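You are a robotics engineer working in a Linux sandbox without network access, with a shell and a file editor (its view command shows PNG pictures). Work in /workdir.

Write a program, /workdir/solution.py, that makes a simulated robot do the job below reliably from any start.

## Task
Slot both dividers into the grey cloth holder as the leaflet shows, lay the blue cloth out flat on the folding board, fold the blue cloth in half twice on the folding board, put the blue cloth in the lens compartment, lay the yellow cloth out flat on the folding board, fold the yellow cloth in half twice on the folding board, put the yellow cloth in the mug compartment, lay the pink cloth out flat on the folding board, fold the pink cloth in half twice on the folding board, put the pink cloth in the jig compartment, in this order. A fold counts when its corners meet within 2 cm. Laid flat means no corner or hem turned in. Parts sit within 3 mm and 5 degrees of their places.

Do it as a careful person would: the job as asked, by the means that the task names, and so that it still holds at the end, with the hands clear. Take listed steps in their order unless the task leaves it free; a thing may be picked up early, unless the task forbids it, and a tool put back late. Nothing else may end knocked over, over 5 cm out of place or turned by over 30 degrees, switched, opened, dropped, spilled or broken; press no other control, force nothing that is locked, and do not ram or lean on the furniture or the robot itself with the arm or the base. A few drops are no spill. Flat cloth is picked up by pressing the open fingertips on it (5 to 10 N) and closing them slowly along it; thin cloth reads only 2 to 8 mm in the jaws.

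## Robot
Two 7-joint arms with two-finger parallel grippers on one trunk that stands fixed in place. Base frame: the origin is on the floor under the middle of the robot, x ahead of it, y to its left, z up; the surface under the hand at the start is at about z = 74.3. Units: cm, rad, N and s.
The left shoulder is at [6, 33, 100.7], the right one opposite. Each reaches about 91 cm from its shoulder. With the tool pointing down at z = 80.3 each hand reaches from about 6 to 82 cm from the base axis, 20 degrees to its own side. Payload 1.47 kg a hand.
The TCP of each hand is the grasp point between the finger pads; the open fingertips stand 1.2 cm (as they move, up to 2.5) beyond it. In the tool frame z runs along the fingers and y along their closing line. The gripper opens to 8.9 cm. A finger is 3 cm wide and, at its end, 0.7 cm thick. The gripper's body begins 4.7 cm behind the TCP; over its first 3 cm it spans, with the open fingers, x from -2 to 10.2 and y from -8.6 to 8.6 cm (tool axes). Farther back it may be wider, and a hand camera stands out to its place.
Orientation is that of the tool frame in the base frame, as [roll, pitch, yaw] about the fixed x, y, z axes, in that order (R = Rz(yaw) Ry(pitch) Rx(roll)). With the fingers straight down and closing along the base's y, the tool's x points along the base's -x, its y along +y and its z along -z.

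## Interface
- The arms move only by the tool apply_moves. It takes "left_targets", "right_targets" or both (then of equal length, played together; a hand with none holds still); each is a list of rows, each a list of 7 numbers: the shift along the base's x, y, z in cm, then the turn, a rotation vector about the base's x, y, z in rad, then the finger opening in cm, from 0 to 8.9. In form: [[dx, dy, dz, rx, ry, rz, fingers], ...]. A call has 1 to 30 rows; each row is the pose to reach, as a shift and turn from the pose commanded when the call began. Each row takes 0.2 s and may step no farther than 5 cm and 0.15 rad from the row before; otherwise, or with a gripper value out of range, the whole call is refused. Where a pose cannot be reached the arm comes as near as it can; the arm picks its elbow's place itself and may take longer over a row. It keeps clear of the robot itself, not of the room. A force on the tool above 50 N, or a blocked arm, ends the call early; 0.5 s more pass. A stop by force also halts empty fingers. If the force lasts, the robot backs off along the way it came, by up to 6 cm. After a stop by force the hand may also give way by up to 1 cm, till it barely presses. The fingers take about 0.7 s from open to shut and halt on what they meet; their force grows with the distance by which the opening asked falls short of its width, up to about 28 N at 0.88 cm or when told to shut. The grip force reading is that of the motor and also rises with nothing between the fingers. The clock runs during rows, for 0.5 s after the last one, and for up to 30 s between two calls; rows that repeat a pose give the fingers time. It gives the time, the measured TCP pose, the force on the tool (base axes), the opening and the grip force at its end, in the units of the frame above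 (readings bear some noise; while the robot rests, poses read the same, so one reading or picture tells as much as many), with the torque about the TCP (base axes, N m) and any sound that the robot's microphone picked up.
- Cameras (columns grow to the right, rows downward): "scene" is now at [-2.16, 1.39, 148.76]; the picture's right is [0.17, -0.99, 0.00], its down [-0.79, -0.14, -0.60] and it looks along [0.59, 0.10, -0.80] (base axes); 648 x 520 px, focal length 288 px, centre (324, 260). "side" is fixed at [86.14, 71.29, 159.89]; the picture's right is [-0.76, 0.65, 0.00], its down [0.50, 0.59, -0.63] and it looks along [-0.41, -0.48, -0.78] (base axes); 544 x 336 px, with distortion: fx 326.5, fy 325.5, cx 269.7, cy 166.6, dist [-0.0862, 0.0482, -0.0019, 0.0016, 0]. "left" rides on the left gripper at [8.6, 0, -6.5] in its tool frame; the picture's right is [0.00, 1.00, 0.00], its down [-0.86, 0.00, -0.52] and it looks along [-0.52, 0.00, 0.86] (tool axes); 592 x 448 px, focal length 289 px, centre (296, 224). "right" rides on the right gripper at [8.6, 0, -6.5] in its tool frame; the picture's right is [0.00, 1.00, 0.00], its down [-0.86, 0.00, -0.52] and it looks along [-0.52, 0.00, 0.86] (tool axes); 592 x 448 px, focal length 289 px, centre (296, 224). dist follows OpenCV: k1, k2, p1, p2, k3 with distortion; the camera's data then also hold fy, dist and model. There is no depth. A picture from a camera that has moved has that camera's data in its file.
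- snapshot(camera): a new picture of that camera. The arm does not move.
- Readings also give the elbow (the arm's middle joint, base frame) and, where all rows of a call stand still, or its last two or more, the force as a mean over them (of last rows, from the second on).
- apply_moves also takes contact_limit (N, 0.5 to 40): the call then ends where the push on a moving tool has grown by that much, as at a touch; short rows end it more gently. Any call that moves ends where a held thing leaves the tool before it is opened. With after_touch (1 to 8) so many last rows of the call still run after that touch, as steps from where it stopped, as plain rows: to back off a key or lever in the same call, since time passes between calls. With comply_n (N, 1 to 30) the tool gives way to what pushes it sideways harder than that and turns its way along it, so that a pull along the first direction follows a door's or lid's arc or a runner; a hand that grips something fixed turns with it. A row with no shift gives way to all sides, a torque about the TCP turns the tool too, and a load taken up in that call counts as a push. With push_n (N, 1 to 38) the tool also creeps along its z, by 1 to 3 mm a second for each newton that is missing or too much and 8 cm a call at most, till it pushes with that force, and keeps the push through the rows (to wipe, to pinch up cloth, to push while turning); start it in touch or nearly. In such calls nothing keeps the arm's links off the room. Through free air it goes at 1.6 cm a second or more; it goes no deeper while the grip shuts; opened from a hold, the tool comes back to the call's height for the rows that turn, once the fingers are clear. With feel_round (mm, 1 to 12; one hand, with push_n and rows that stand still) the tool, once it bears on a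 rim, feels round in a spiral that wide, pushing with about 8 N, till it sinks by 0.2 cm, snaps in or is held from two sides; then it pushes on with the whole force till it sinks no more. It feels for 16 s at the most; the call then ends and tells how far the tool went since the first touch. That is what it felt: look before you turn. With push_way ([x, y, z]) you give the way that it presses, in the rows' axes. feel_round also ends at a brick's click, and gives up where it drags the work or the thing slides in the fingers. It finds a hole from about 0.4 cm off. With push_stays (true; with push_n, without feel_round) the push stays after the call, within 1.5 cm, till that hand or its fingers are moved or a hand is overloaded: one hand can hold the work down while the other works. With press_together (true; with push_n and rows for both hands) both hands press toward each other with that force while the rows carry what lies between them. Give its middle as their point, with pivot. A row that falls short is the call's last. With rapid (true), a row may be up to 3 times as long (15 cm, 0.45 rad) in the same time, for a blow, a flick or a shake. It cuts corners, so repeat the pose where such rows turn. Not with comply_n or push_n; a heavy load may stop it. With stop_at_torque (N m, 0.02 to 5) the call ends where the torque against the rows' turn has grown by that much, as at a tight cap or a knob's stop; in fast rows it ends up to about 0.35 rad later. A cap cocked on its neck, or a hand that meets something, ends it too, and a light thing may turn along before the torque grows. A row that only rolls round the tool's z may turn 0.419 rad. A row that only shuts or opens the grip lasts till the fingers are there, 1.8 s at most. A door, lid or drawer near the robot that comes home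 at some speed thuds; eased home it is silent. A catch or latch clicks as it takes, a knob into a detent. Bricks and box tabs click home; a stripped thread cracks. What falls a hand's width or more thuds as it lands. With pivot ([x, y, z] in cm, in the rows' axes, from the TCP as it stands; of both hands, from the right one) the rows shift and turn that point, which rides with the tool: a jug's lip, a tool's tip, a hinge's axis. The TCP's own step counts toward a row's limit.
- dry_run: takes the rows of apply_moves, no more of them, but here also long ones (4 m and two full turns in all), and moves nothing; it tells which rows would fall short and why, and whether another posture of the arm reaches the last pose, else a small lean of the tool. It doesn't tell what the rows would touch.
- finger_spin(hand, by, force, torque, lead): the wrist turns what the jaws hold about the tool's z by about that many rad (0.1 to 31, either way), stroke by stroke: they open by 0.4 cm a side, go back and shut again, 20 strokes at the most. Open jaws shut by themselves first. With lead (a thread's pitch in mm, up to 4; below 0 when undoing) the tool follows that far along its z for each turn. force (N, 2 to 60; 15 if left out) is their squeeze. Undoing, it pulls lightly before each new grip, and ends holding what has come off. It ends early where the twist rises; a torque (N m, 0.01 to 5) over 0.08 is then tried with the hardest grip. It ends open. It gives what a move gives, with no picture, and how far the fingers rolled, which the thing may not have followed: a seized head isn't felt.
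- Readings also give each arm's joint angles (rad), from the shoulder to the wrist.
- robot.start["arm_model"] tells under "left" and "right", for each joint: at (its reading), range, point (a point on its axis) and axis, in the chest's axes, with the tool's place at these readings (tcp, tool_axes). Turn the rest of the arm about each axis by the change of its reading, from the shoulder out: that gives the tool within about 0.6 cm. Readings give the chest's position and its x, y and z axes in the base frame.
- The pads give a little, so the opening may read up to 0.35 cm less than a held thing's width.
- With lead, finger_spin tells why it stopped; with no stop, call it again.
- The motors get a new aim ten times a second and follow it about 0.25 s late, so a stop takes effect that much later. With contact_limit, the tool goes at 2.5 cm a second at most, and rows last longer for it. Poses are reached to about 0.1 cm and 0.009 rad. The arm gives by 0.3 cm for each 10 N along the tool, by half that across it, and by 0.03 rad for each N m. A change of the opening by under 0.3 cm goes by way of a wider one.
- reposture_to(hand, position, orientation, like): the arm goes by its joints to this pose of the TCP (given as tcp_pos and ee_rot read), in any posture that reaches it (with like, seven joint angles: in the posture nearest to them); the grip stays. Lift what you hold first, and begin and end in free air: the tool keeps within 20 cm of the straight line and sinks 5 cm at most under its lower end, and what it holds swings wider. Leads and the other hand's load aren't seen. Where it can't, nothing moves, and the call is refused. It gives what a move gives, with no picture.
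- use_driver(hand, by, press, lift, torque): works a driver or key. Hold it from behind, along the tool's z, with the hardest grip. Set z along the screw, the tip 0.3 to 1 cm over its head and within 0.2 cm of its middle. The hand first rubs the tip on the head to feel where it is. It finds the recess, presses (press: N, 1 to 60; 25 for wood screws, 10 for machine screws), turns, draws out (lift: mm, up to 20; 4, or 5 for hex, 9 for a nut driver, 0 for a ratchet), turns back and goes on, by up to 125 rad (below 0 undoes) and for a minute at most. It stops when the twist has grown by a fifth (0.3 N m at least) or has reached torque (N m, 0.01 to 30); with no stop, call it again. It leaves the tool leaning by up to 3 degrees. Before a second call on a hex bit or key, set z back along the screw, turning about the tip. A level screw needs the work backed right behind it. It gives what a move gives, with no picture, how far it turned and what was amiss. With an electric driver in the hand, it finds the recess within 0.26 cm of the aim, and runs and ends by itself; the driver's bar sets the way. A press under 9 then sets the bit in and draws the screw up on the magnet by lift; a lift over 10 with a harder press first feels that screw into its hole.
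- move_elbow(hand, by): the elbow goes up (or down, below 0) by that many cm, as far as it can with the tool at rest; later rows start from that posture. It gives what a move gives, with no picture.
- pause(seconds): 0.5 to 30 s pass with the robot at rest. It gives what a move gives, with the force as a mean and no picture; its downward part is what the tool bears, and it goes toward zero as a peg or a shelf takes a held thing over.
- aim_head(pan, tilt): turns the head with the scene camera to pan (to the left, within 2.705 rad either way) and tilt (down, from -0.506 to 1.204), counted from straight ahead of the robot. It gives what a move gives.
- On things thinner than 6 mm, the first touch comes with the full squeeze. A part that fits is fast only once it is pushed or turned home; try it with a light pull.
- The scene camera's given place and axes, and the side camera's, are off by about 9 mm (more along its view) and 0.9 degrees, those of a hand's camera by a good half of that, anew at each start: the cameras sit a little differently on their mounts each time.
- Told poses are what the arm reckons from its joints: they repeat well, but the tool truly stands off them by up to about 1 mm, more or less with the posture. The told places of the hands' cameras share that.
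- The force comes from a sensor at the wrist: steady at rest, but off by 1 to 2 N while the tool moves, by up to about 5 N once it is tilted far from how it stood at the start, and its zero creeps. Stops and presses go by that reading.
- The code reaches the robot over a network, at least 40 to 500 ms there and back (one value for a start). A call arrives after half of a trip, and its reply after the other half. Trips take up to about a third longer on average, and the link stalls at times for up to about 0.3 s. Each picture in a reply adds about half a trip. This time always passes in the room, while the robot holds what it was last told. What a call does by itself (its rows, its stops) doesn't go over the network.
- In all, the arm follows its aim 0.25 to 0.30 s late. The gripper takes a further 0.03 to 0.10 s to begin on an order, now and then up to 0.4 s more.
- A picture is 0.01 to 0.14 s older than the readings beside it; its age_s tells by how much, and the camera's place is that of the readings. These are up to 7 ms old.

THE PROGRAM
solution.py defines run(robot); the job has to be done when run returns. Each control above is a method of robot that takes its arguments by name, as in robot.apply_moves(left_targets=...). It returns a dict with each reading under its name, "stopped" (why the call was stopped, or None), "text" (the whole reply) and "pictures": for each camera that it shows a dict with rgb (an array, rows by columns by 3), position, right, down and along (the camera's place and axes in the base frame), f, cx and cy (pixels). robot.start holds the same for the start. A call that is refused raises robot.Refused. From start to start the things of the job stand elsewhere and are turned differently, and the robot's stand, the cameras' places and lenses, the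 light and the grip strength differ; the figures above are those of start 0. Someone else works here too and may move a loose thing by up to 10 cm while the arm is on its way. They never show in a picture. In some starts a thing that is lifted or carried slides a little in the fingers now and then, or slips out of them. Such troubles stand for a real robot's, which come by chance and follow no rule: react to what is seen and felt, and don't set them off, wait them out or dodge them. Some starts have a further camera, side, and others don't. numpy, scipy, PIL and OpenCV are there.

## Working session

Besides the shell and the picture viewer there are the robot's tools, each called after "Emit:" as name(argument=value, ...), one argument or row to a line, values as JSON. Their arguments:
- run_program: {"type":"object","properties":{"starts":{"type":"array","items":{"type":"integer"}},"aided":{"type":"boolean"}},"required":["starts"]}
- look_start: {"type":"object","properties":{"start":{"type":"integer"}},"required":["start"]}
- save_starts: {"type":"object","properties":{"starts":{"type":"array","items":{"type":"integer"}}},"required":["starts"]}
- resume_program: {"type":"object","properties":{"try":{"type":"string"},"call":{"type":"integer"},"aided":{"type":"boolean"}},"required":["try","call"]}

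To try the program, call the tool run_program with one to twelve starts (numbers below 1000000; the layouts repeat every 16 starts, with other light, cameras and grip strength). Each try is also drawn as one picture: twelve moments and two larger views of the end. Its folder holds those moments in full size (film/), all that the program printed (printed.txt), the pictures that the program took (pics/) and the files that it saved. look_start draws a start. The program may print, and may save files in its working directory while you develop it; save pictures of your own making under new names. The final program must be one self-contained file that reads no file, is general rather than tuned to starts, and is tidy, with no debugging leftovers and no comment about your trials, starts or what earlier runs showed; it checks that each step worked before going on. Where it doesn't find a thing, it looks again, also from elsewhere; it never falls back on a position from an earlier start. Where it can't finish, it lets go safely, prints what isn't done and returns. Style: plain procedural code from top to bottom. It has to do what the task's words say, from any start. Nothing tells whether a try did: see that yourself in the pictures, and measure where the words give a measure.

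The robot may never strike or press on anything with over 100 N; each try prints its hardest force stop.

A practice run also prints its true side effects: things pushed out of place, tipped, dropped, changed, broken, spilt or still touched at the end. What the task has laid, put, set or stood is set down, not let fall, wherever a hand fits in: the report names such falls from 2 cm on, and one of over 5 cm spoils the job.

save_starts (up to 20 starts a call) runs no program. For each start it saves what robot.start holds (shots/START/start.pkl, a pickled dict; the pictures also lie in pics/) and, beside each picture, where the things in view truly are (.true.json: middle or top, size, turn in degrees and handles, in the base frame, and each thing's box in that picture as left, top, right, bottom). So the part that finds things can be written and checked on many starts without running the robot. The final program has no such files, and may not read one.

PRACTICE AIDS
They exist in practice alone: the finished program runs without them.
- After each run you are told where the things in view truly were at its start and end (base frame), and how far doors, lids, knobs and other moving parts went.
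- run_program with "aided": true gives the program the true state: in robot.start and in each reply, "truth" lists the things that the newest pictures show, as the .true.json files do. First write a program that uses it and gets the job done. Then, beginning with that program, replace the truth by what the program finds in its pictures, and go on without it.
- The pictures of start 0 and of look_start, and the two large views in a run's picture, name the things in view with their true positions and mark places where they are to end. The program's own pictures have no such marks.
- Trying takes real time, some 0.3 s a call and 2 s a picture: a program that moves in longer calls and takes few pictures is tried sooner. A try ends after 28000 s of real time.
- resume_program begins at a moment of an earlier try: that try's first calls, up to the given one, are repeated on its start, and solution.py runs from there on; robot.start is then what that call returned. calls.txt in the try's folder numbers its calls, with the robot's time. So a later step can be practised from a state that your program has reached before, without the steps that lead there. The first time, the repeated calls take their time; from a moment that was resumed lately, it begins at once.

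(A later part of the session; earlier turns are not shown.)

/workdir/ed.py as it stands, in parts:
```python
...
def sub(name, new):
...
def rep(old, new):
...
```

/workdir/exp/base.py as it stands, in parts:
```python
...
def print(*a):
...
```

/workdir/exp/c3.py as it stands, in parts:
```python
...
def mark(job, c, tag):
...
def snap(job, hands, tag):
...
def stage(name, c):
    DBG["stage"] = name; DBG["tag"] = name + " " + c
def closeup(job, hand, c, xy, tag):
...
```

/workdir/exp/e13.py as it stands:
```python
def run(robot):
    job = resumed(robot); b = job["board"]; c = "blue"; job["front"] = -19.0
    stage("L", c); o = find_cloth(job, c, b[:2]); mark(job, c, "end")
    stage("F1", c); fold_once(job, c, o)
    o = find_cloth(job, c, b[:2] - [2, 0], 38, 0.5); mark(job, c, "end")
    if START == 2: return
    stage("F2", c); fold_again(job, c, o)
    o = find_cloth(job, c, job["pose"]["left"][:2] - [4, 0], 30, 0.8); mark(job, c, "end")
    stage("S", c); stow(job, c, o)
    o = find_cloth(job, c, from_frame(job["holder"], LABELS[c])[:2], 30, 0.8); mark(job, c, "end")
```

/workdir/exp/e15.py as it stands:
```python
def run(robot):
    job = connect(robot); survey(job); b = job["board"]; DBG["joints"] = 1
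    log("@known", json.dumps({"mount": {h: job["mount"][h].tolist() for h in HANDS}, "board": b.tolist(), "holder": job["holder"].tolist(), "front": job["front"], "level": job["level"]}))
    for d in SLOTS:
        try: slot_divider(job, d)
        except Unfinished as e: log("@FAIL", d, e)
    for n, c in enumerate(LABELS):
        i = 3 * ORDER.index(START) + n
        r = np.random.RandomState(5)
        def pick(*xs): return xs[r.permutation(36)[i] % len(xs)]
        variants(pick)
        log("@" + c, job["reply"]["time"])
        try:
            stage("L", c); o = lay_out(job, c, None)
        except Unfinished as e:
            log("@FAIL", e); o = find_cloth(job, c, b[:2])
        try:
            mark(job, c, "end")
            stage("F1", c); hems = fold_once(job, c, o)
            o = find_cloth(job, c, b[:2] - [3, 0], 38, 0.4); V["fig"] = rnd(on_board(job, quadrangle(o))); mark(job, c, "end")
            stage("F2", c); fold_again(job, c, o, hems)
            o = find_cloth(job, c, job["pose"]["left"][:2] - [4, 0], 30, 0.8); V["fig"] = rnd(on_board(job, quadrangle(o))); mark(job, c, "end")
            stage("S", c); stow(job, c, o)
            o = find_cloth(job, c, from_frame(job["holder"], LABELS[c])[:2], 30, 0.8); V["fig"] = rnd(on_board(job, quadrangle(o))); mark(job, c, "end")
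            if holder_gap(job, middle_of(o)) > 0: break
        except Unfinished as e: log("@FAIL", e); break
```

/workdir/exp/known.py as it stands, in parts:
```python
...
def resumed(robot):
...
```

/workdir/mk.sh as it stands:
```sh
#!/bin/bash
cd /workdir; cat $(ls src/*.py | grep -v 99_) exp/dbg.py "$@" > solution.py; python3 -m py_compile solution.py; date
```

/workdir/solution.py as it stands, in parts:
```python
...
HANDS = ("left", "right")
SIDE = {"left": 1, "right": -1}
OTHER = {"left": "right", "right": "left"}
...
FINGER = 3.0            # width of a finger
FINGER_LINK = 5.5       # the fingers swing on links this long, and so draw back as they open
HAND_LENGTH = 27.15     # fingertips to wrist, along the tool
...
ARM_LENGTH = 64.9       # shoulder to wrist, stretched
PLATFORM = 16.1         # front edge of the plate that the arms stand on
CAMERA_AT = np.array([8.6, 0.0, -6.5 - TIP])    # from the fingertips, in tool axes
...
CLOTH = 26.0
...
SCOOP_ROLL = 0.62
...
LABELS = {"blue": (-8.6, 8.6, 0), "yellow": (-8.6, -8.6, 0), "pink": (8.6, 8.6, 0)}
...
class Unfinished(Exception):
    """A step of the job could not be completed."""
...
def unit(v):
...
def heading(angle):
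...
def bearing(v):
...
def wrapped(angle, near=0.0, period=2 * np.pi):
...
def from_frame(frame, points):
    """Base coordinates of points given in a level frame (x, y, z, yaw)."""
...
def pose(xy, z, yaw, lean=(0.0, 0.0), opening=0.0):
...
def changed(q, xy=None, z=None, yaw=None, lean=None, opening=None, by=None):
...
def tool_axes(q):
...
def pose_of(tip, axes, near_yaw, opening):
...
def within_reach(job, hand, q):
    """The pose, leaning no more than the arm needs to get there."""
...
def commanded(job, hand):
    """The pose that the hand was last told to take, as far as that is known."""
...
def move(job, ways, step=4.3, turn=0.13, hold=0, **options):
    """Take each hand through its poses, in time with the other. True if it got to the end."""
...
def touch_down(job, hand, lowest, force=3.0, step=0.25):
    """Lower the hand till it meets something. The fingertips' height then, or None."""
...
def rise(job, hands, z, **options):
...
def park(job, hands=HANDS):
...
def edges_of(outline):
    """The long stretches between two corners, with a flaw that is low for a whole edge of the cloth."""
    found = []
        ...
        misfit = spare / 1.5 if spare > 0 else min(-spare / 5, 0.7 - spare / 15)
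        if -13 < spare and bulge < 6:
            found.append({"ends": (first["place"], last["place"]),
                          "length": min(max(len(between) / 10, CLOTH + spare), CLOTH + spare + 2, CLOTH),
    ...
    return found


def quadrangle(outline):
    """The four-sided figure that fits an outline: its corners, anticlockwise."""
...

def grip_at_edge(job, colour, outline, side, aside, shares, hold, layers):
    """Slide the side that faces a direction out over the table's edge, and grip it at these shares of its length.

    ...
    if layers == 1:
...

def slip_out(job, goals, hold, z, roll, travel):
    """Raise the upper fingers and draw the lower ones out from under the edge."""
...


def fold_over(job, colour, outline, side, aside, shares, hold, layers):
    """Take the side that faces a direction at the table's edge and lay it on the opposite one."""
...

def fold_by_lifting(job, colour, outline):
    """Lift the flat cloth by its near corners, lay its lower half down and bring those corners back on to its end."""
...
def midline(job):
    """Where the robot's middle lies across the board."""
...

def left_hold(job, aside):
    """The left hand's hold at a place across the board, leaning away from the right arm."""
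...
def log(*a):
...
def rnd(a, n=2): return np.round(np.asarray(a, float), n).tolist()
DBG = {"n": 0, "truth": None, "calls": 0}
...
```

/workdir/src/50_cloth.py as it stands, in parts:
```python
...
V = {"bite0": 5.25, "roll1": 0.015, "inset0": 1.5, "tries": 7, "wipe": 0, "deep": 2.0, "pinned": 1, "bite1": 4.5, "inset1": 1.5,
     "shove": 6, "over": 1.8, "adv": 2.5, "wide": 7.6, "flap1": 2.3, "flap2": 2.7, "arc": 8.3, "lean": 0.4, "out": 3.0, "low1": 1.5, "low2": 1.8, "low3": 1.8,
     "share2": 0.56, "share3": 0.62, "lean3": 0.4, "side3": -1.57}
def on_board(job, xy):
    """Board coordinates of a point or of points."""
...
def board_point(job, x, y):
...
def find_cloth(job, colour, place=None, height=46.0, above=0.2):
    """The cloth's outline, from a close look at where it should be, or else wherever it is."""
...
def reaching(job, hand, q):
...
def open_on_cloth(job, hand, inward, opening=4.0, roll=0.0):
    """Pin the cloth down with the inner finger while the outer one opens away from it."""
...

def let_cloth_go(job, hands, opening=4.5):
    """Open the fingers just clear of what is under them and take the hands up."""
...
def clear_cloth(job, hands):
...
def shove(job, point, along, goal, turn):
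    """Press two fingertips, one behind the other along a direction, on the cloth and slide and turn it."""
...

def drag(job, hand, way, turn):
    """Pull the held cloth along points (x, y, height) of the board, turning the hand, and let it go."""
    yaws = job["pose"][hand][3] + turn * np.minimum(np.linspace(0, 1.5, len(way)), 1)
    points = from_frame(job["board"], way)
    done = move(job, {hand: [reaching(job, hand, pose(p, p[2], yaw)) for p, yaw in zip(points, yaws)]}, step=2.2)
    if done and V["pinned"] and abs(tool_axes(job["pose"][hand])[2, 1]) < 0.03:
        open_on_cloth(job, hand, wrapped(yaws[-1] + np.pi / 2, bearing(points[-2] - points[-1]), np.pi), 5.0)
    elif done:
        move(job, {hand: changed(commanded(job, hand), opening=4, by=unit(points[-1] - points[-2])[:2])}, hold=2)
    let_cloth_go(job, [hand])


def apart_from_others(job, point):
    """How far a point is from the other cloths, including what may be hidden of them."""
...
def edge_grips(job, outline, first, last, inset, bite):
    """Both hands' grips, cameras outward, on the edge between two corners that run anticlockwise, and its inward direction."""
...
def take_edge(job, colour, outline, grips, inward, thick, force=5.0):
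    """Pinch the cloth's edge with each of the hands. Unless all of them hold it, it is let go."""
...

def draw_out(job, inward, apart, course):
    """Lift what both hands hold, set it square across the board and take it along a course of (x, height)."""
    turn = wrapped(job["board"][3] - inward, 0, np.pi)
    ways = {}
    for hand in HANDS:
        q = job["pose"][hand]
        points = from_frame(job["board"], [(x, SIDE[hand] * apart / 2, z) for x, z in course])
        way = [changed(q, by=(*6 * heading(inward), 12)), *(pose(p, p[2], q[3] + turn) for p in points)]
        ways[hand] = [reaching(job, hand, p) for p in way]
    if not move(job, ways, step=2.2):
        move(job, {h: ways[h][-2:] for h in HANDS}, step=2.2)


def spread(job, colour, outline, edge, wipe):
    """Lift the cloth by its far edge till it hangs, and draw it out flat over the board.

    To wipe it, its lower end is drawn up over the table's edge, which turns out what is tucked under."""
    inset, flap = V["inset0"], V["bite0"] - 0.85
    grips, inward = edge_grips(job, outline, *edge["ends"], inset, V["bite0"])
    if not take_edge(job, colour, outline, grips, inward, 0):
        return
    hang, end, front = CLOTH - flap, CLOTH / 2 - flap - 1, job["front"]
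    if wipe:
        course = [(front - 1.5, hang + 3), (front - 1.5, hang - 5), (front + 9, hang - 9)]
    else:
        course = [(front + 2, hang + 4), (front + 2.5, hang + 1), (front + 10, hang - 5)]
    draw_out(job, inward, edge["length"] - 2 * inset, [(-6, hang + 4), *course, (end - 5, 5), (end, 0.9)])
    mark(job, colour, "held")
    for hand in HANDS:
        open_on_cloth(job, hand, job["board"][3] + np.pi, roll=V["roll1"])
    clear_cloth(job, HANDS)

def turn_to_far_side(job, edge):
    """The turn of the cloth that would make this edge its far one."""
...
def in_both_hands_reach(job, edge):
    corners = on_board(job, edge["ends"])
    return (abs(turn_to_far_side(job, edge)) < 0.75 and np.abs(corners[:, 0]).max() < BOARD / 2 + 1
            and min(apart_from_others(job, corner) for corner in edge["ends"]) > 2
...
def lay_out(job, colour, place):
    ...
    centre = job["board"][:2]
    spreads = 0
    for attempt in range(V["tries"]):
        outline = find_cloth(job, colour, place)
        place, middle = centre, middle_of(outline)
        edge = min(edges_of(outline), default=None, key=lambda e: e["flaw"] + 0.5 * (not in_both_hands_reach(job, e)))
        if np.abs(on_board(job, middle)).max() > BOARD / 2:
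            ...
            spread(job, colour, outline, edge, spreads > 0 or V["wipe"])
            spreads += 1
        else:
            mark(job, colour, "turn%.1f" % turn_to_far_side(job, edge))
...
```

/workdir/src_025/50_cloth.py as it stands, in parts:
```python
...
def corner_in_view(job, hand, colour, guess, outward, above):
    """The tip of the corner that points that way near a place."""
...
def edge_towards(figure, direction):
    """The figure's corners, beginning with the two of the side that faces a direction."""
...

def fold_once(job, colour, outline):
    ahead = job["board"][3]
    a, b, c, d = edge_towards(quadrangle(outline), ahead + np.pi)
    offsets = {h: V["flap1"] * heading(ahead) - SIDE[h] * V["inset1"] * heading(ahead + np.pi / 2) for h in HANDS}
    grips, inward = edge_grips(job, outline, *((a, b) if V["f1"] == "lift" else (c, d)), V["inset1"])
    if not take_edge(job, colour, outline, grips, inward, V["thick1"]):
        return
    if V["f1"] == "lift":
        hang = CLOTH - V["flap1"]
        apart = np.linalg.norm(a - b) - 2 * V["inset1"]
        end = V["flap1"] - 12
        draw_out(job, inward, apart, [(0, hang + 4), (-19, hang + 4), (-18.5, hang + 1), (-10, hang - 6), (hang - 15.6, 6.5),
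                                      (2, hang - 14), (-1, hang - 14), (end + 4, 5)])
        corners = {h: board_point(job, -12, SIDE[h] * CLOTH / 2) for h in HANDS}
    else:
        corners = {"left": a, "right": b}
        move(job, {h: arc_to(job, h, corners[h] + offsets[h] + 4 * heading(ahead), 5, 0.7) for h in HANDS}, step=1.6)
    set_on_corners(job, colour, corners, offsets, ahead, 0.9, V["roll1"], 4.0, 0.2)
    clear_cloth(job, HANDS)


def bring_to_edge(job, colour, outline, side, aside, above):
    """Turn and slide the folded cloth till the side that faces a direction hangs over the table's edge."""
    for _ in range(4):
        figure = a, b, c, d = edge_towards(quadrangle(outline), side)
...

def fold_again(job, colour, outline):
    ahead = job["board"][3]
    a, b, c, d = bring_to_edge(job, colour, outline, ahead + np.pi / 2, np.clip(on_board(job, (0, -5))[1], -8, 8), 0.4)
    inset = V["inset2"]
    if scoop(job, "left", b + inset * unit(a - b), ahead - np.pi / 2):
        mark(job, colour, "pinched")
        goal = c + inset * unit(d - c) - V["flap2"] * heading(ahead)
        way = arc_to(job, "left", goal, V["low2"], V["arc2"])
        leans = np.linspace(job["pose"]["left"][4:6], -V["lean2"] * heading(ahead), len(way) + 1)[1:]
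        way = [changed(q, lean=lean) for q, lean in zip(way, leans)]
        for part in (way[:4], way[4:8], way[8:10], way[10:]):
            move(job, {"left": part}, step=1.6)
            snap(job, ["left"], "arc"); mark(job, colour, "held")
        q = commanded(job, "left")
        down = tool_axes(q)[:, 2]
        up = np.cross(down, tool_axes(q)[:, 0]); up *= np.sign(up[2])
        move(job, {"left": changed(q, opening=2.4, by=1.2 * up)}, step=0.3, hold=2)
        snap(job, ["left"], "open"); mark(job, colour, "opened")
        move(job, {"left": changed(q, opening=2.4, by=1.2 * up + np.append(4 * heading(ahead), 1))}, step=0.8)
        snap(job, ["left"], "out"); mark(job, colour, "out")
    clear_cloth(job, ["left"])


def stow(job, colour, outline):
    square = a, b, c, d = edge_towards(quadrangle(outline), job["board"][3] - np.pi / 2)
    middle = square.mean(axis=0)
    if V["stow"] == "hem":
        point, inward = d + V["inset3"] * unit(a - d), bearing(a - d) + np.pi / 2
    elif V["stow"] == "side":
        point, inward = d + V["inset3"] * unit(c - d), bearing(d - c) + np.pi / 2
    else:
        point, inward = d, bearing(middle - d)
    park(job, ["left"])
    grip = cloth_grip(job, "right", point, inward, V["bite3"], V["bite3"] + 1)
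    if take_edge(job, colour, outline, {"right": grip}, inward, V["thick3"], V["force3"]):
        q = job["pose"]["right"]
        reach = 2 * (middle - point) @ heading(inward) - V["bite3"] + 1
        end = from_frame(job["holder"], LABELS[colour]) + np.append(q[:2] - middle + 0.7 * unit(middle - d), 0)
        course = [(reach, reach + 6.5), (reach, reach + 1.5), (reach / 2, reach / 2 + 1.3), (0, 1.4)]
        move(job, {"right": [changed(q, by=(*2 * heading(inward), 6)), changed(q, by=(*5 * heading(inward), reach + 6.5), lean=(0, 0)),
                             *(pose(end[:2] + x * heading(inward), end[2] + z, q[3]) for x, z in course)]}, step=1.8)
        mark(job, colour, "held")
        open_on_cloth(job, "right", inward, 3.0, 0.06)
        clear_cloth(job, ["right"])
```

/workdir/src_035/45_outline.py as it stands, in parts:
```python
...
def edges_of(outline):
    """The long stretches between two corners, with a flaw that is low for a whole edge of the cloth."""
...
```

View /workdir/view/a.png

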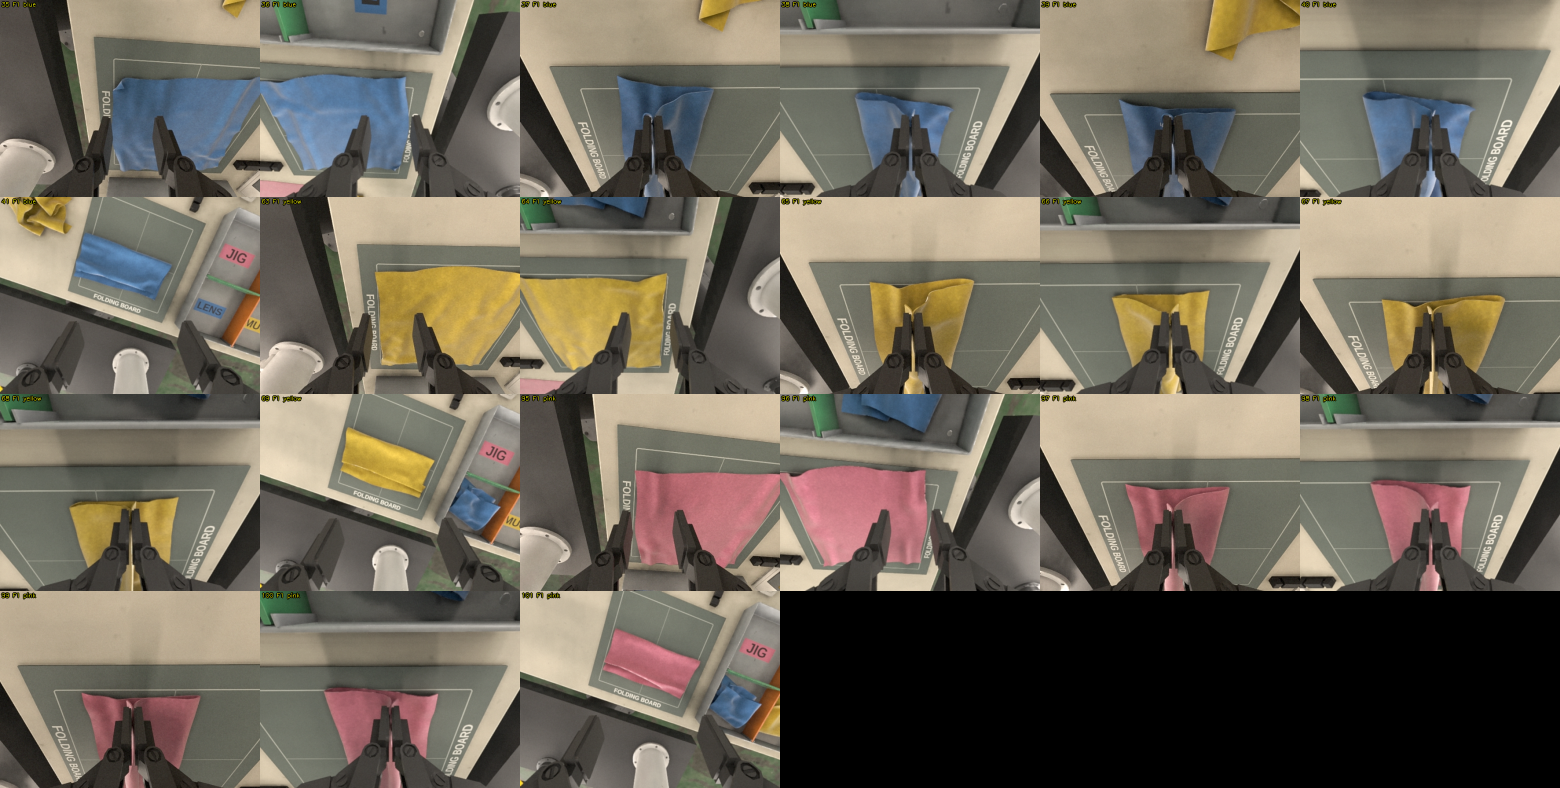

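```bash
cd /workdir; cat > t3.py <<'E'
from marks import *
for st in ('L','F1','F2','S'):
  o=[]
  for d in sorted(glob.glob(f'runs/036_*'),key=lambda d:int(re.findall(r'start(\d+)',d)[0])):
    for l in open(d+'/marks.jsonl'):
        m=json.loads(l)
        if m['stage']==st and m['tag']=='pinched': o+=[m['hands'][h][3] for h in m['hands'] if m['hands'][h][3]<3]
  print(st,sorted(o))
E
python3 t3.py; sed -n 1,60p src/30_survey.py
```

```text
L [0.19, 0.2, 0.2, 0.2, 0.2, 0.2, 0.2, 0.2, 0.2, 0.23, 0.23, 0.23, 0.23, 0.23, 0.23, 0.24, 0.24, 0.24, 0.24, 0.24, 0.24, 0.24, 0.24, 0.24, 0.24, 0.24, 0.24, 0.24, 0.24, 0.24, 0.24, 0.24, 0.24, 0.24, 0.24, 0.24, 0.24, 0.24, 0.25, 0.25, 0.25, 0.25, 0.25, 0.25, 0.25, 0.25, 0.25, 0.25, 0.25, 0.25, 0.25, 0.25, 0.25, 0.25, 0.25, 0.25, 0.25, 0.25, 0.25, 0.25, 0.25, 0.25, 0.25, 0.25, 0.25, 0.25, 0.25, 0.25, 0.25, 0.25, 0.25, 0.25, 0.25, 0.25, 0.25, 0.25, 0.25, 0.25, 0.28, 0.28, 0.28, 0.29, 0.29, 0.31, 0.35, 0.37, 0.37, 0.4, 0.4, 0.4, 0.41, 0.41, 0.43, 0.44, 0.44, 0.44, 0.44, 0.48, 0.51, 0.52, 0.53, 0.54, 0.56, 0.6, 0.64, 0.65, 0.65, 0.65, 0.68, 0.72, 0.72, 0.73, 0.76, 0.76, 0.77, 0.78, 0.8, 0.8, 0.84, 0.84, 0.84, 0.84, 0.85, 0.87, 0.88, 0.89, 0.92, 0.93, 0.96, 0.97, 0.99, 0.99]
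F1 [0.19, 0.19, 0.19, 0.19, 0.2, 0.2, 0.2, 0.2, 0.2, 0.2, 0.2, 0.2, 0.2, 0.2, 0.24, 0.24, 0.24, 0.25, 0.25, 0.25, 0.25, 0.25, 0.25, 0.29, 0.32, 0.32, 0.81, 0.92]
F2 [0.28, 0.28, 0.28, 0.28, 0.28, 0.28, 0.28, 0.29, 0.29, 0.29, 0.31, 0.33, 0.36]
S [0.31, 0.36, 0.43, 0.43, 0.44, 0.45, 0.45, 0.48, 0.49, 0.54, 0.56, 0.59]
# ---------------------------------------------------------------- board and holder

def thin_lines(view):
    """Per pixel, how much brighter it is than a dark, grey ground close around it."""
    grey = cv2.GaussianBlur(view["rgb"].astype(np.float32).mean(axis=2), (0, 0), 0.7)
    ground = cv2.morphologyEx(grey, cv2.MORPH_OPEN, np.ones((7, 7)))
    return (grey - ground) / (ground + 10)


def find_board(view, z):
    """The folding board's frame, from its white grid, or None."""
    points = level_grid((5, -90), (100, 90), z, 4)
    lines, _ = resample(view, thin_lines(view), points)
    lines = cv2.GaussianBlur(np.minimum(lines, 0.12), (0, 0), 1.2)[::2, ::2]
    patch = level_grid((-20, -20), (20.1, 20.1), 0, 2)
    best, frame = 0.7, None
    for yaw in np.radians(np.arange(-44, 46, 2)):
        local = np.abs(into_frame(np.array([0, 0, 0, yaw]), patch.reshape(-1, 3))[:, :2])
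        off = np.minimum(local, np.abs(local - GRID)).min(axis=1)
        inside = local.max(axis=1) < GRID + 1
        pattern = np.exp(-(off / 0.6) ** 2) * inside
        pattern = (pattern - pattern[inside].mean()) * inside
        pattern = (pattern / pattern[pattern > 0].sum() / 0.04).reshape(patch.shape[:2])
        _, score, _, (i, j) = cv2.minMaxLoc(cv2.filter2D(lines, -1, pattern, borderType=cv2.BORDER_CONSTANT))
        if score > best:
            best, frame = score, np.append(points[2 * j, 2 * i], yaw)
    return frame


def board_crossings(view, frame):
    """The crossings of the board's white lines, as pairs of place on the board and pixel."""
    lines = thin_lines(view)
    across = np.arange(-0.9, 0.91, 0.03)
    along = np.concatenate([np.arange(-11.5, -1, 0.1), np.arange(1.1, 11.55, 0.1)])
    fitted = {}
    for axis, place in itertools.product((0, 1), (-GRID, 0, GRID)):
        local = np.zeros((len(along), len(across), 3))
        local[..., axis], local[..., 1 - axis] = np.meshgrid(place + across, along)
        strip, seen = resample(view, lines, from_frame(frame, local.reshape(-1, 3)).reshape(local.shape))
        strip = gaussian_filter1d(strip.reshape(-1, 7, len(across)).mean(axis=1), 2, axis=1)
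        good = seen.reshape(len(strip), -1).all(axis=1) & (strip.max(axis=1) - np.median(strip, axis=1) > 0.06)
        weight = np.maximum(strip - 0.6 * strip.max(axis=1, keepdims=True), 0) + 1e-9
        found, at = weight @ across / weight.sum(axis=1), along.reshape(-1, 7).mean(axis=1)
        for slack in (0.4, 0.15, 0.06, 0.06):
            if good.sum() < 17:
                break
            line = np.polyfit(at[good], found[good], 1)
            good &= np.abs(np.polyval(line, at) - found) < slack
        else:
            fitted[axis, place] = line + [0, place]
    pairs = []
    for x, y in itertools.product((-GRID, 0, GRID), repeat=2):
        if (0, x) in fitted and (1, y) in fitted:
            (a, b), (c, d) = fitted[0, x], fitted[1, y]
            crossing = np.append(np.linalg.solve([[1, -a], [-c, 1]], [b, d]), 0)
            pairs.append(((x, y, 0), project(view, from_frame(frame, crossing))))
    return pairs


def find_labels(view, z):
```

```bash
cd /workdir; cat ed.py; grep -n "def park" -A14 src/30_survey.py; ls -lt src | head -5
```

```text
import re,glob
def sub(name, new):
    for path in glob.glob('/workdir/src/*.py'):
        s=open(path).read()
        m=re.search(r'^def '+name+r'\(.*?(?=^def |^# -----|\Z)', s, re.S|re.M)
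        if m:
            open(path,'w').write(s[:m.start()]+(new.strip('\n')+'\n\n\n' if new.strip() else '')+s[m.end():]); return
    raise KeyError(name)
def rep(old, new):
    hits=[p for p in glob.glob('/workdir/src/*.py') for _ in range(open(p).read().count(old))]
    assert len(hits)==1,(old,hits)
    s=open(hits[0]).read(); open(hits[0],'w').write(s.replace(old,new))
107:def parked(job, hand):
108-    """A pose that leaves the board to the other hand and in view of the head."""
109-    place = from_frame(job["board"], [-3, 36 * SIDE[hand], 30])
110-    return pose(place, place[2], azimuth(job, hand, place), opening=WIDE)
111-
112-
113:def park(job, hands=HANDS):
114-    ways = {h: parked(job, h) for h in hands}
115-    ways = {h: q for h, q in ways.items() if np.linalg.norm((q - job["pose"][h])[:3]) > 2}
116-    if ways:
117-        move(job, ways)
118-    for hand in hands:
119-        untwist(job, hand)
120-
121-
122-def head_search(job, finder):
123-    """What the finder makes of the head's picture, turning the head if need be, or None."""
124-    found = finder(look(job, "scene"))
125-    if found is None:
126-        first = job["reply"]["head pan, tilt"]
127-        for pan in (0.45, -0.45, 0.9, -0.9):
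total 76
-rw-r--r-- 1 agent agent 10538 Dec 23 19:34 60_fold.py
-rw-r--r-- 1 agent agent 16020 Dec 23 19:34 50_cloth.py
-rw-r--r-- 1 agent agent  9894 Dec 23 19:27 30_survey.py
-rw-r--r-- 1 agent agent  3991 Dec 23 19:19 00_head.py
```

```bash
cd /workdir; cp -r src src_036; cat > t4.py <<'E'
from ed import *
import re
s=open('src/50_cloth.py').read()
s=re.sub(r'^V = \{.*?\}\n', '''V = {"bite0": 4.7, "roll1": 0.015, "inset0": 1.5, "tries": 8, "wipe": 0, "deep": 2.0, "fland": 1, "bite1": 4.7, "inset1": 1.5,
     "shove": 6, "over": 1.8, "adv": 2.5, "wide": 7.6, "flap2": 2.6, "arc": 8.3, "lean": 0.4, "out": 3.0, "low2": 1.8, "low3": 2.0,
     "share2": 0.56, "share3": 0.62, "lean3": 0.55, "side3": -1.57, "lift": 0.6, "pivot": 0.7, "land": 0.6}
''', s, flags=re.S|re.M)
open('src/50_cloth.py','w').write(s)
sub('let_cloth_go','''
def holding_pose(job, hand, xy, z, yaw, lean):
    """The shut pose whose lowest point is at this height."""
    q = reaching(job, hand, pose(xy, z, yaw, lean))
    return changed(q, by=(0, 0, np.abs(tool_axes(q)[2, :2]) @ (FINGER / 2, 0.7)))


def lay_hem(job, goals, outward, flap, height=0.0, pull=0.0, opening=4.0):
    """Set the pinches down with the fingers pointing outward, so that the flap beyond them can't tuck under."""
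    way = heading(outward)
    course = [(0.45 * flap - pull, flap + 0.7, V["land"]), (0.45 * flap - pull, 0.7 * flap, V["land"]),
              (-0.1 - pull, 0.25, V["land"]), (0, 0.45, 0)]
    ways = {h: [holding_pose(job, h, goal + x * way, job["board"][2] + height + z, job["pose"][h][3], lean * way)
                for x, z, lean in course] for h, goal in goals.items()}
    move(job, {h: ways[h][:1] for h in goals}, step=1.5)
    move(job, {h: ways[h][1:] for h in goals}, step=0.5)
    mark(job, DBG["colour"], "held"); snap(job, goals, "held")
    for hand in goals:
        open_on_cloth(job, hand, wrapped(job["pose"][hand][3] + np.pi / 2, outward + np.pi, np.pi), opening, V["roll1"])
    clear_cloth(job, list(goals))


def let_cloth_go(job, hands, opening=4.5):
    """Open the fingers just clear of what is under them and take the hands up."""
    rise(job, hands, job["board"][2] + 0.8)
    move(job, {h: changed(commanded(job, h), opening=max(opening, job["opening"][h])) for h in hands}, hold=3)
    clear_cloth(job, hands)
''')
sub('drag','''
def drag(job, hand, way, turn):
    """Pull the held cloth along points (x, y, height) of the board, turning the hand, and let it go."""
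    yaws = job["pose"][hand][3] + turn * np.minimum(np.linspace(0, 1.5, len(way)), 1)
    points = from_frame(job["board"], way)
    poses = [reaching(job, hand, pose(p, p[2], yaw)) for p, yaw in zip(points, yaws)]
    if V["fland"]:
        if move(job, {hand: poses[:-1]}, step=2.2):
            return lay_hem(job, {hand: points[-1, :2] - 2 * unit(points[-1] - points[-2])[:2]}, bearing(points[-1] - points[-2]), V["deep"] + 1.5, opening=5.0)
    elif move(job, {hand: poses}, step=2.2):
        move(job, {hand: changed(commanded(job, hand), opening=4, by=unit(points[-1] - points[-2])[:2])}, hold=2)
    let_cloth_go(job, [hand])
''')
sub('draw_out','''
def draw_out(job, inward, apart, course):
    """Lift what both hands hold, set it square across the board and take it along a course of (x, height)."""
    turn = wrapped(job["board"][3] - inward, 0, np.pi)
    ways = {}
    for hand in HANDS:
        q = job["pose"][hand]
        points = from_frame(job["board"], [(x, SIDE[hand] * apart / 2, z) for x, z in course])
        way = [changed(q, by=(*6 * heading(inward), 12)), *(pose(p, p[2], q[3] + turn) for p in points)]
        ways[hand] = [reaching(job, hand, p) for p in way]
    if not move(job, ways, step=2.2):
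        move(job, {h: ways[h][-1:] for h in HANDS}, step=2.2)
''')
sub('spread','''
def spread(job, colour, outline, edge, wipe):
    """Lift the cloth by its far edge till it hangs, and draw it out flat over the board.

    To wipe it, its lower end is drawn up over the table's edge, which turns out what is tucked under."""
    inset, flap = np.clip((edge["span"] - HANDS_APART) / 2, 1.5, V["inset0"]), V["bite0"] - 0.85
    grips, inward = edge_grips(job, outline, *edge["ends"], inset, V["bite0"])
    if not take_edge(job, colour, outline, grips, inward, 0):
        return
    hang, end, front = CLOTH - flap, CLOTH / 2 - flap - 0.5, job["front"]
    apart = edge["length"] - 2 * inset
    if wipe:
        course = [(front - 1.5, hang + 3), (front - 1.5, hang - 5), (front + 9, hang - 9)]
    else:
        course = [(front + 2, hang + 4), (front + 2.5, hang + 1), (front + 10, hang - 5)]
    draw_out(job, inward, apart, [(-6, hang + 4), *course, (end - 5, 5)])
    lay_hem(job, {h: board_point(job, end, SIDE[h] * apart / 2) for h in HANDS}, job["board"][3], V["bite0"] - 2.7, pull=2.5)
''')
rep('''    return (abs(turn_to_far_side(job, edge)) < 0.75 and''','''    return (abs(turn_to_far_side(job, edge)) < 0.75 and''')
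rep('''        if -13 < spare and bulge < 6:
            found.append({"ends": (first["place"], last["place"]),''','''        if HANDS_APART + 3 < np.linalg.norm(chord) and bulge < 6:
            found.append({"ends": (first["place"], last["place"]), "span": np.linalg.norm(chord),''')
rep('''PLATFORM = 16.1 ''','''HANDS_APART = 13.0      # least distance between the hands, back to back
PLATFORM = 16.1 ''')
rep('''key=lambda e: e["flaw"] + 0.5 * (not in_both_hands_reach(job, e)))''','''key=lambda e: e["flaw"] + (-0.5 if just_spread else 0.5) * (not in_both_hands_reach(job, e)))
        just_spread = False''')
rep('''    spreads = 0
''','''    spreads, just_spread = 0, False
''')
rep('''            spreads += 1
''','''            spreads, just_spread = spreads + 1, True
''')
sub('rolled','''
def rolled(hold, xy, z, roll, opening=0.0):
    """The pose with the lower fingertip at a place and the fingers pointing forward by the roll.

    A hold tells which way is forward, to which side the camera stands out and how far the wrist leans to the left."""
    forward, side, pitch = hold
    turn = Rotation.from_euler("xyz", [-pitch, -roll, forward]).as_matrix()
    shorter = FINGER_LINK - np.sqrt(FINGER_LINK ** 2 - (opening / 2 - 0.9) ** 2)
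    middle = np.append(xy, z) + turn @ [np.sign(roll) * opening / 2, 0, -shorter]
    return pose_of(middle, turn @ tool_axes(pose(xy, z, side * np.pi / 2)), forward + side * np.pi / 2, opening)
''')
sub('scoop','''
def scoop(job, hand, point, hold, thick):
    """Grip the cloth flat where it hangs over the table's edge: one finger lifts it from below, the other shuts on it."""
    corner = FINGER / 2 * np.sin(hold[2])
    under = min(job["front"] - on_board(job, point)[0] - 0.3 - corner * np.sin(SCOOP_ROLL), 1.5)
    room = np.clip(point[0] - PLATFORM - 3, 0, 1)
    low = corner - (under - 0.05) / np.tan(SCOOP_ROLL) - room
    course = [(7, 6), (-0.4, 3), (-0.9, 1.2), (-0.4, -room), (under - 0.05, low), (under, V["lift"]), (V["adv"] - 0.4, V["lift"] + 0.3), (V["adv"], V["lift"] + 0.4)]
    way = [rolled(hold, point + x * heading(hold[0]), job["table"] + z, SCOOP_ROLL, opening)
           for (x, z), opening in zip(course, [V["wide"]] * 7 + [0])]

    def take(*steps, **options):
        return move(job, {hand: [way[i] for i in steps]}, **options)

    if take(0, 1):
        take(2, 3, 4, step=0.5, contact_limit=8)
        if take(5, 6, step=0.5, contact_limit=8) and take(7, step=0.4, hold=2) and job["reply"][hand + "_opening"] > thick:
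            snap(job, [hand], "scoop")
            return True
        snap(job, [hand], "missed")
        take(6, 2, 1, step=0.5)
    take(0)
    return False
''')
sub('grip_at_edge','''
def grip_at_edge(job, hand, colour, outline, side, aside, share, hold, layers):
    """Slide the side that faces a direction out over the table's edge, and grip it at a share of its length.

    Gives the cloth's corners, with the two that droop reckoned from the far ones, or None."""
    a, b, c, d = edge_towards(quadrangle(outline), side)
    left, right = np.linalg.norm(a - d), np.linalg.norm(b - c)
    lengthwise = layers == 2
    inside = 12.0 if lengthwise else 6.8
    goal = board_point(job, job["front"] - V["over"] + inside, aside)
    for _ in range(4):
        outward = bearing(a + b - c - d) if lengthwise else bearing(c - d) - np.pi / 2
        turn = wrapped(job["board"][3] + np.pi - outward)
        point = (a + b) / 2 - inside * heading(outward)
        log("@edge", rnd(turn), rnd(goal - point), rnd(on_board(job, [a, b, c, d]), 1))
        if abs(turn) < 0.05 * layers and np.all(np.abs(on_board(job, goal) - on_board(job, point)) < (0.35, 1.5)):
            park(job, [OTHER[hand]])
            V["fig"] = rnd(on_board(job, [a, b, c, d]))
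            if scoop(job, hand, a + share * (b - a), hold, 0.02):
                mark(job, colour, "pinched")
                return a, b, c, d
            mark(job, colour, "missed")
        else:
            shove(job, point, outward + (not lengthwise) * np.pi / 2, goal, turn)
        outline = find_cloth(job, colour, goal + (left / 2 - inside) * heading(job["board"][3]), 42, 0.2 * layers)
        mark(job, colour, "shoved")
        a, b, c, d = edge_towards(quadrangle(outline), job["board"][3] + np.pi)
        if max(abs(np.linalg.norm(a - d) - left), abs(np.linalg.norm(b - c) - right)) > 3.5:
            break
        a, b = d + left * unit(a - d), c + right * unit(b - c)
    return None
''')
sub('slip_out','''
def slip_out(job, hand, goal, hold, z, roll, travel):
    """Raise the upper finger and draw the lower one out from under the edge."""
    back = -np.sign(roll) * heading(hold[0])
    move(job, {hand: rolled(hold, goal, z, roll, 2.4)}, step=0.3, hold=2)
    snap(job, [hand], "open")
    move(job, {hand: [rolled(hold, goal + travel * back, z + 0.3, roll * 0.7, 2.4),
                      rolled(hold, goal + (travel + 0.4) * back, z + 5, roll * 0.5, 2.4)]}, step=0.8)
    snap(job, [hand], "out")
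    mark(job, DBG["colour"], "out")


def pat(job, hand, point, outward):
    """Press the edge of a cloth down with the shut fingers, coming from inside so that it can't turn in."""
    q = job["pose"][hand]
    course = [(4.5, 7), (4.5, 3.4), (2.2, 2.4), (1.5, 1.5)]
    move(job, {hand: [holding_pose(job, hand, point - x * heading(outward), job["board"][2] + z, q[3], (0, 0)) for x, z in course]}, step=1.5)
    touch_down(job, hand, job["board"][2], step=0.4)
    clear_cloth(job, [hand])
''')
sub('fold_over','')
sub('fold_once','')
sub('fold_by_lifting','''
def fold_once(job, colour, outline):
    """Lift the flat cloth by its near corners, lay its lower half down and bring those corners back on to its end."""
    ahead = job["board"][3]
    a, b, c, d = edge_towards(quadrangle(outline), ahead + np.pi)
    inset, flap = V["inset1"], V["bite1"] - 0.75
    grips, inward = edge_grips(job, outline, a, b, inset, V["bite1"])
    if not take_edge(job, colour, outline, grips, inward, 0):
        return
    hang, front = CLOTH - flap, job["front"]
    draw_out(job, inward, np.linalg.norm(a - b) - 2 * inset, [
        (0, hang + 4), (front - 1.5, hang + 3), (front - 1.5, hang - 4), (front + 9, hang - 8), (hang - 13.6, 6.5),
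        (4, hang - 14), (0, hang - 14), (flap - 7, 5)])
    corners = {h: board_point(job, -11, SIDE[h] * CLOTH / 2) for h in HANDS}
    for near in (False, True):
        corners = {h: corner_in_view(job, h, colour, corners[h], ahead + SIDE[h] * 0.75 * np.pi) for h in HANDS}
        goals = {h: corners[h] + flap * heading(ahead) - SIDE[h] * (inset - 0.3) * heading(ahead + np.pi / 2) for h in HANDS}
        V.update({"seen_" + h: rnd(corners[h] - job["board"][:2]) for h in HANDS})
        mark(job, colour, "servo")
        if not near:
            move(job, {h: holding_pose(job, h, goals[h], job["board"][2] + 3.2, job["pose"][h][3], -0.3 * heading(ahead))
                       for h in HANDS}, step=1.0, hold=1)
    lay_hem(job, goals, ahead + np.pi, V["bite1"] - 2.9, 0.25)
''')
sub('left_hold','')
sub('fold_again','''
def fold_again(job, colour, outline):
    """Take one end of the strip at the table's edge and lay it on the other end."""
    forward, ahead = job["board"][3], heading(job["board"][3])
    aside = np.clip(midline(job) + 8, -8, 8)
    hold = forward, -1, np.arcsin(np.clip((midline(job) - aside - 8) / HAND_LENGTH, 0, 0.6))
    share, low = V["share2"], V["low2"]
    figure = grip_at_edge(job, "left", colour, outline, forward + np.pi / 2, aside, share, hold, 2)
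    if figure is None:
        raise Unfinished("no grip")
    a, b, c, d = figure
    start = a + share * (b - a) + V["adv"] * ahead
    goal = c + (1 - share) * np.linalg.norm(b - a) * unit(d - c) - V["flap2"] * ahead
    move(job, {"left": [rolled(
        hold, start + (goal - start) * (t / 2 + (1 - np.cos(np.pi * t)) / 4),
        job["board"][2] + 0.9 + (low - 0.9) * t + V["arc"] * np.sin(np.pi * t), SCOOP_ROLL - t * (SCOOP_ROLL + V["lean"]))
        for t in np.linspace(0, 1, 13)[1:]]}, step=1.6)
    mark(job, colour, "held"); snap(job, ["left"], "held")
    slip_out(job, "left", goal, hold, job["board"][2] + low, -V["lean"], V["out"])
    pat(job, "left", c + 1.7 * unit(d - c), forward)
''')
sub('stow','''
def stow(job, colour, outline):
    """Take the folded cloth at the table's edge, tip it up, and tip it down again in its compartment."""
    forward = job["board"][3]
    centre = from_frame(job["holder"], LABELS[colour])
    aside = min(max(midline(job) - 3, -8), midline(job) + 8) if midline(job) < 12 else midline(job) - 10
    hold = forward, 1, 0
    figure = grip_at_edge(job, "right", colour, outline, forward + V["side3"], aside, V["share3"], hold, 4)
    if figure is None:
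        raise Unfinished("no grip")
    a, b, c, d = figure
    point, width, hang = a + V["share3"] * (b - a), np.linalg.norm(b - a), CLOTH / 2 - 3
    angles = np.linspace(0, np.pi / 2, 6)
    way = [rolled(hold, point + (V["adv"] + 0.9 * hang * (1 - np.cos(t))) * heading(forward), centre[2] + 1 + hang * np.sin(t),
                  SCOOP_ROLL - V["pivot"] * t) for t in angles[1:]]
    move(job, {"right": way + [changed(way[-1], by=(0, 0, 8))]}, step=1.6)
    mark(job, colour, "held"); snap(job, ["right"], "up")
    cramped = np.linalg.norm((centre - job["shoulder"]["right"])[:2]) < 50 or centre[0] < 46
    hold = job["holder"][3] - cramped * np.pi / 2, 1, 0
    ahead, left = heading(hold[0]), heading(hold[0] + np.pi / 2)
    goal = centre[:2] - 3.2 * ahead + (0.5 - V["share3"]) * width * left
    way = [rolled(hold, goal + 0.9 * hang * (1 - np.cos(t)) * ahead, centre[2] + V["low3"] + (hang + 1 - V["low3"]) * np.sin(t),
                  V["lean3"] - V["pivot"] * t) for t in angles[::-1]]
    way = [within_reach(job, "right", q) for q in [changed(way[0], by=(*-3 * ahead, z)) for z in (8, 1.5)] + way]
    move(job, {"right": way[:1]}, step=2.5, hold=2)
    move(job, {"right": way[1:3]}, step=1.2)
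    mark(job, colour, "held"); snap(job, ["right"], "in")
    move(job, {"right": way[3:]}, step=1.2)
    mark(job, colour, "held"); snap(job, ["right"], "held")
    slip_out(job, "right", goal, hold, centre[2] + V["low3"], V["lean3"], 2.2)
    pat(job, "right", centre[:2] - 5.8 * ahead + np.sign(-V["side3"] - 0.5) * (1.7 - width / 2) * left, hold[0] + np.pi)
''')
E
python3 t4.py
cat > exp/v.py <<'E'
ORDER = [0, 1, 2, 4, 6, 7, 9, 10, 13, 14, 15, 5]
def variants(pick):
    V.update(inset0=pick(1.5, 3.0), bite0=pick(4.6, 5.3), bite1=pick(4.6, 5.3), wipe=pick(0, 1), deep=pick(2.0, 3.5), fland=pick(0, 1))
    V["side3"], V["share3"] = pick((-1.57, 0.55), (-1.57, 0.75), (0, 0.45), (0, 0.25))
    V["lean"], V["low2"] = pick((0.4, 1.8), (0.62, 2.1))
    V.update(share2=pick(0.56, 0.68), pivot=pick(0.4, 0.7))
E
sed -i 's/DBG\["stage"\] = name;/DBG["stage"] = name; DBG["colour"] = c;/' exp/c3.py
python3 - <<'E'
s=open('/workdir/exp/e15.py').read()
s=s.replace('hems = fold_once','fold_once').replace('fold_again(job, c, o, hems)','fold_again(job, c, o)').replace('job["pose"]["left"][:2] - [4, 0]','job["pose"]["left"][:2] - [4, -4]')
open('/workdir/exp/e15.py','w').write(s)
E
./mk.sh exp/c3.py exp/v.py exp/e15.py; python3 -m pyflakes solution.py 2>&1 | head; cat exp/e13.py; cat res.py; grep -n "" runs/036_start5/log.txt | grep -m3 -B1 "F1 blue" | cut -c1-150; grep -c . runs/036_start5/calls.txt;  sed -n 118,130p runs/036_start5/calls.txt | cut -c1-100
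```

```text
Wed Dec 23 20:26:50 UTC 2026
python3.13: No module named pyflakes
def run(robot):
    job = resumed(robot); b = job["board"]; c = "blue"; job["front"] = -19.0
    stage("L", c); o = find_cloth(job, c, b[:2]); mark(job, c, "end")
    stage("F1", c); fold_once(job, c, o)
    o = find_cloth(job, c, b[:2] - [2, 0], 38, 0.5); mark(job, c, "end")
    if START == 2: return
    stage("F2", c); fold_again(job, c, o)
    o = find_cloth(job, c, job["pose"]["left"][:2] - [4, 0], 30, 0.8); mark(job, c, "end")
    stage("S", c); stow(job, c, o)
    o = find_cloth(job, c, from_frame(job["holder"], LABELS[c])[:2], 30, 0.8); mark(job, c, "end")
# python3 res.py 018_start2 ... -> exp/known.py with calibration per start
import sys,pickle,glob,numpy as np
K={}
for d in sys.argv[1:]:
    p=pickle.load(open(sorted(glob.glob(f'runs/{d}/p[0-9]*.pkl'))[-1],'rb'))
    K[int(d.split('start')[-1])]=dict(mount={h:m.tolist() for h,m in p['mount'].items()},board=p['known']['board'].tolist(),holder=p['known']['holder'].tolist())
open('exp/known.py','w').write('KNOWN = '+repr(K)+'''
RUN = int(os.getcwd().split("/")[-1].split("_")[0]) if "runs" in os.getcwd() else 0
def resumed(robot):
    job = connect(robot); k = KNOWN[START]
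    job["mount"] = {h: np.array(m) for h, m in k["mount"].items()}
    job["board"], job["holder"] = np.array(k["board"]), np.array(k["holder"])
    job["table"] = job["board"][2] - BOARD_THICK; job["level"] = {h: job["board"][2] for h in HANDS}; job["hem"] = job["board"][3]; job["others"] = []
    return job
''')
137:  #134 [find_cloth>look_at] t=299.9 | r [33.45, 0.68, 105.25, 0.88, 0.21, 0.26] F=[-0.1, -0.5, 0.1] o=8.85 g=0.1 T=[0.07, -0.01, 0.0] j=[0.43, -0.
138:  #135 photo p027 right F1 blue
--
157:  #153 [find_cloth>look_at] t=336.0 | l [37.87, 6.7, 101.46, -0.69, 0.26, -0.21] F=[0.3, 0.1, -0.3] o=8.88 g=0.0 T=[-0.02, 0.03, -0.01] j=[1.01, -
158:  #154 photo p036 left F1 blue
363
118 262.4 s apply_moves
119 264.9 s apply_moves
120 265.9 s apply_moves
121 267.7 s apply_moves
122 270.2 s apply_moves
123 271.7 s apply_moves
124 272.8 s apply_moves
125 276.1 s apply_moves
126 280.8 s apply_moves
127 281.0 s snapshot
128 283.6 s apply_moves
129 286.7 s apply_moves
130 287.8 s apply_moves
```

```bash
cd /workdir; cat > exp/e13.py <<'E'
def run(robot):
    job = resumed(robot); b = job["board"]; c = "blue"; job["front"] = -19.0; DBG["joints"] = 1
    stage("L", c); o = find_cloth(job, c, b[:2])
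    e = min(edges_of(o), key=lambda e: e["flaw"] + 5 * (not in_both_hands_reach(job, e))); mark(job, c, "spread"); spread(job, c, o, e, 0)
    o = find_cloth(job, c, b[:2]); mark(job, c, "end")
    stage("F1", c); fold_once(job, c, o)
    o = find_cloth(job, c, b[:2] - [2, 0], 38, 0.5); mark(job, c, "end")
    stage("F2", c); fold_again(job, c, o)
    o = find_cloth(job, c, job["pose"]["left"][:2] - [4, -4], 30, 0.8); mark(job, c, "end")
    stage("S", c); stow(job, c, o)
    o = find_cloth(job, c, from_frame(job["holder"], LABELS[c])[:2], 30, 0.8); mark(job, c, "end")
E
./mk.sh exp/c3.py exp/known.py exp/e13.py
```

```text
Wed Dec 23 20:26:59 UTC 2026
```

Emit:
resume_program(
  try="018_start8",
  call=83,
  aided=true,
)

```text
start 8: the program ran to its end; ended at 445 s after 118 calls; force stops 0; side effects: none; picture: runs/037_start8/film.png
truly, at the start (base frame, cm): green divider middle [64.0, 3.5, 76.6], turned -90.0 degrees; orange divider middle [68.0, 3.5, 76.6], turned -90.0 degrees; blue cloth middle [39.4, 35.0, 75.8], its own corners [[47.2, 26.9, 74.3], [49.6, 44.0, 75.1], [32.3, 44.8, 76.7], [32.8, 24.0, 74.2]], 47% lying open; folding board top [45.0, 3.5, 74.3], turned 90.0 degrees; lens compartment top [38.9, -24.9, 74.4], turned 90.0 degrees; yellow cloth middle [49.8, 33.5, 75.5], its own corners [[44.5, 24.3, 74.1], [53.7, 24.6, 74.1], [55.0, 40.8, 74.1], [44.6, 39.2, 74.1]], 31% lying open; mug compartment top [38.9, -42.1, 74.4], turned 90.0 degrees; pink cloth middle [65.4, 33.6, 75.3], its own corners [[74.3, 23.5, 74.1], [73.8, 44.3, 74.1], [57.9, 42.8, 74.1], [55.9, 25.4, 74.1]], 50% lying open; jig compartment top [56.1, -24.9, 74.4], turned 90.0 degrees; leaflet middle [81.6, -9.6, 87.3], turned -92.0 degrees
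truly, at the end (base frame, cm): green divider middle [64.0, 3.5, 76.6], turned -90.0 degrees; orange divider middle [68.0, 3.5, 76.6], turned -90.0 degrees; blue cloth middle [39.1, -23.5, 75.2], its own corners [[32.8, -18.8, 74.8], [33.2, -18.7, 74.9], [31.9, -19.7, 74.8], [33.4, -19.0, 74.9]], 25% lying open; folding board top [45.0, 3.5, 74.3], turned 90.0 degrees; lens compartment top [38.9, -24.9, 74.4], turned 90.0 degrees; yellow cloth middle [50.4, 32.5, 75.3], its own corners [[51.6, 22.5, 74.1], [56.7, 24.8, 74.1], [55.0, 41.0, 74.1], [43.2, 35.9, 74.2]], 33% lying open; mug compartment top [38.9, -42.1, 74.4], turned 90.0 degrees; pink cloth middle [65.4, 33.6, 75.3], its own corners [[74.3, 23.5, 74.1], [73.8, 44.3, 74.1], [57.9, 42.8, 74.1], [56.7, 23.7, 74.1]], 51% lying open; jig compartment top [56.1, -24.9, 74.4], turned 90.0 degrees
```

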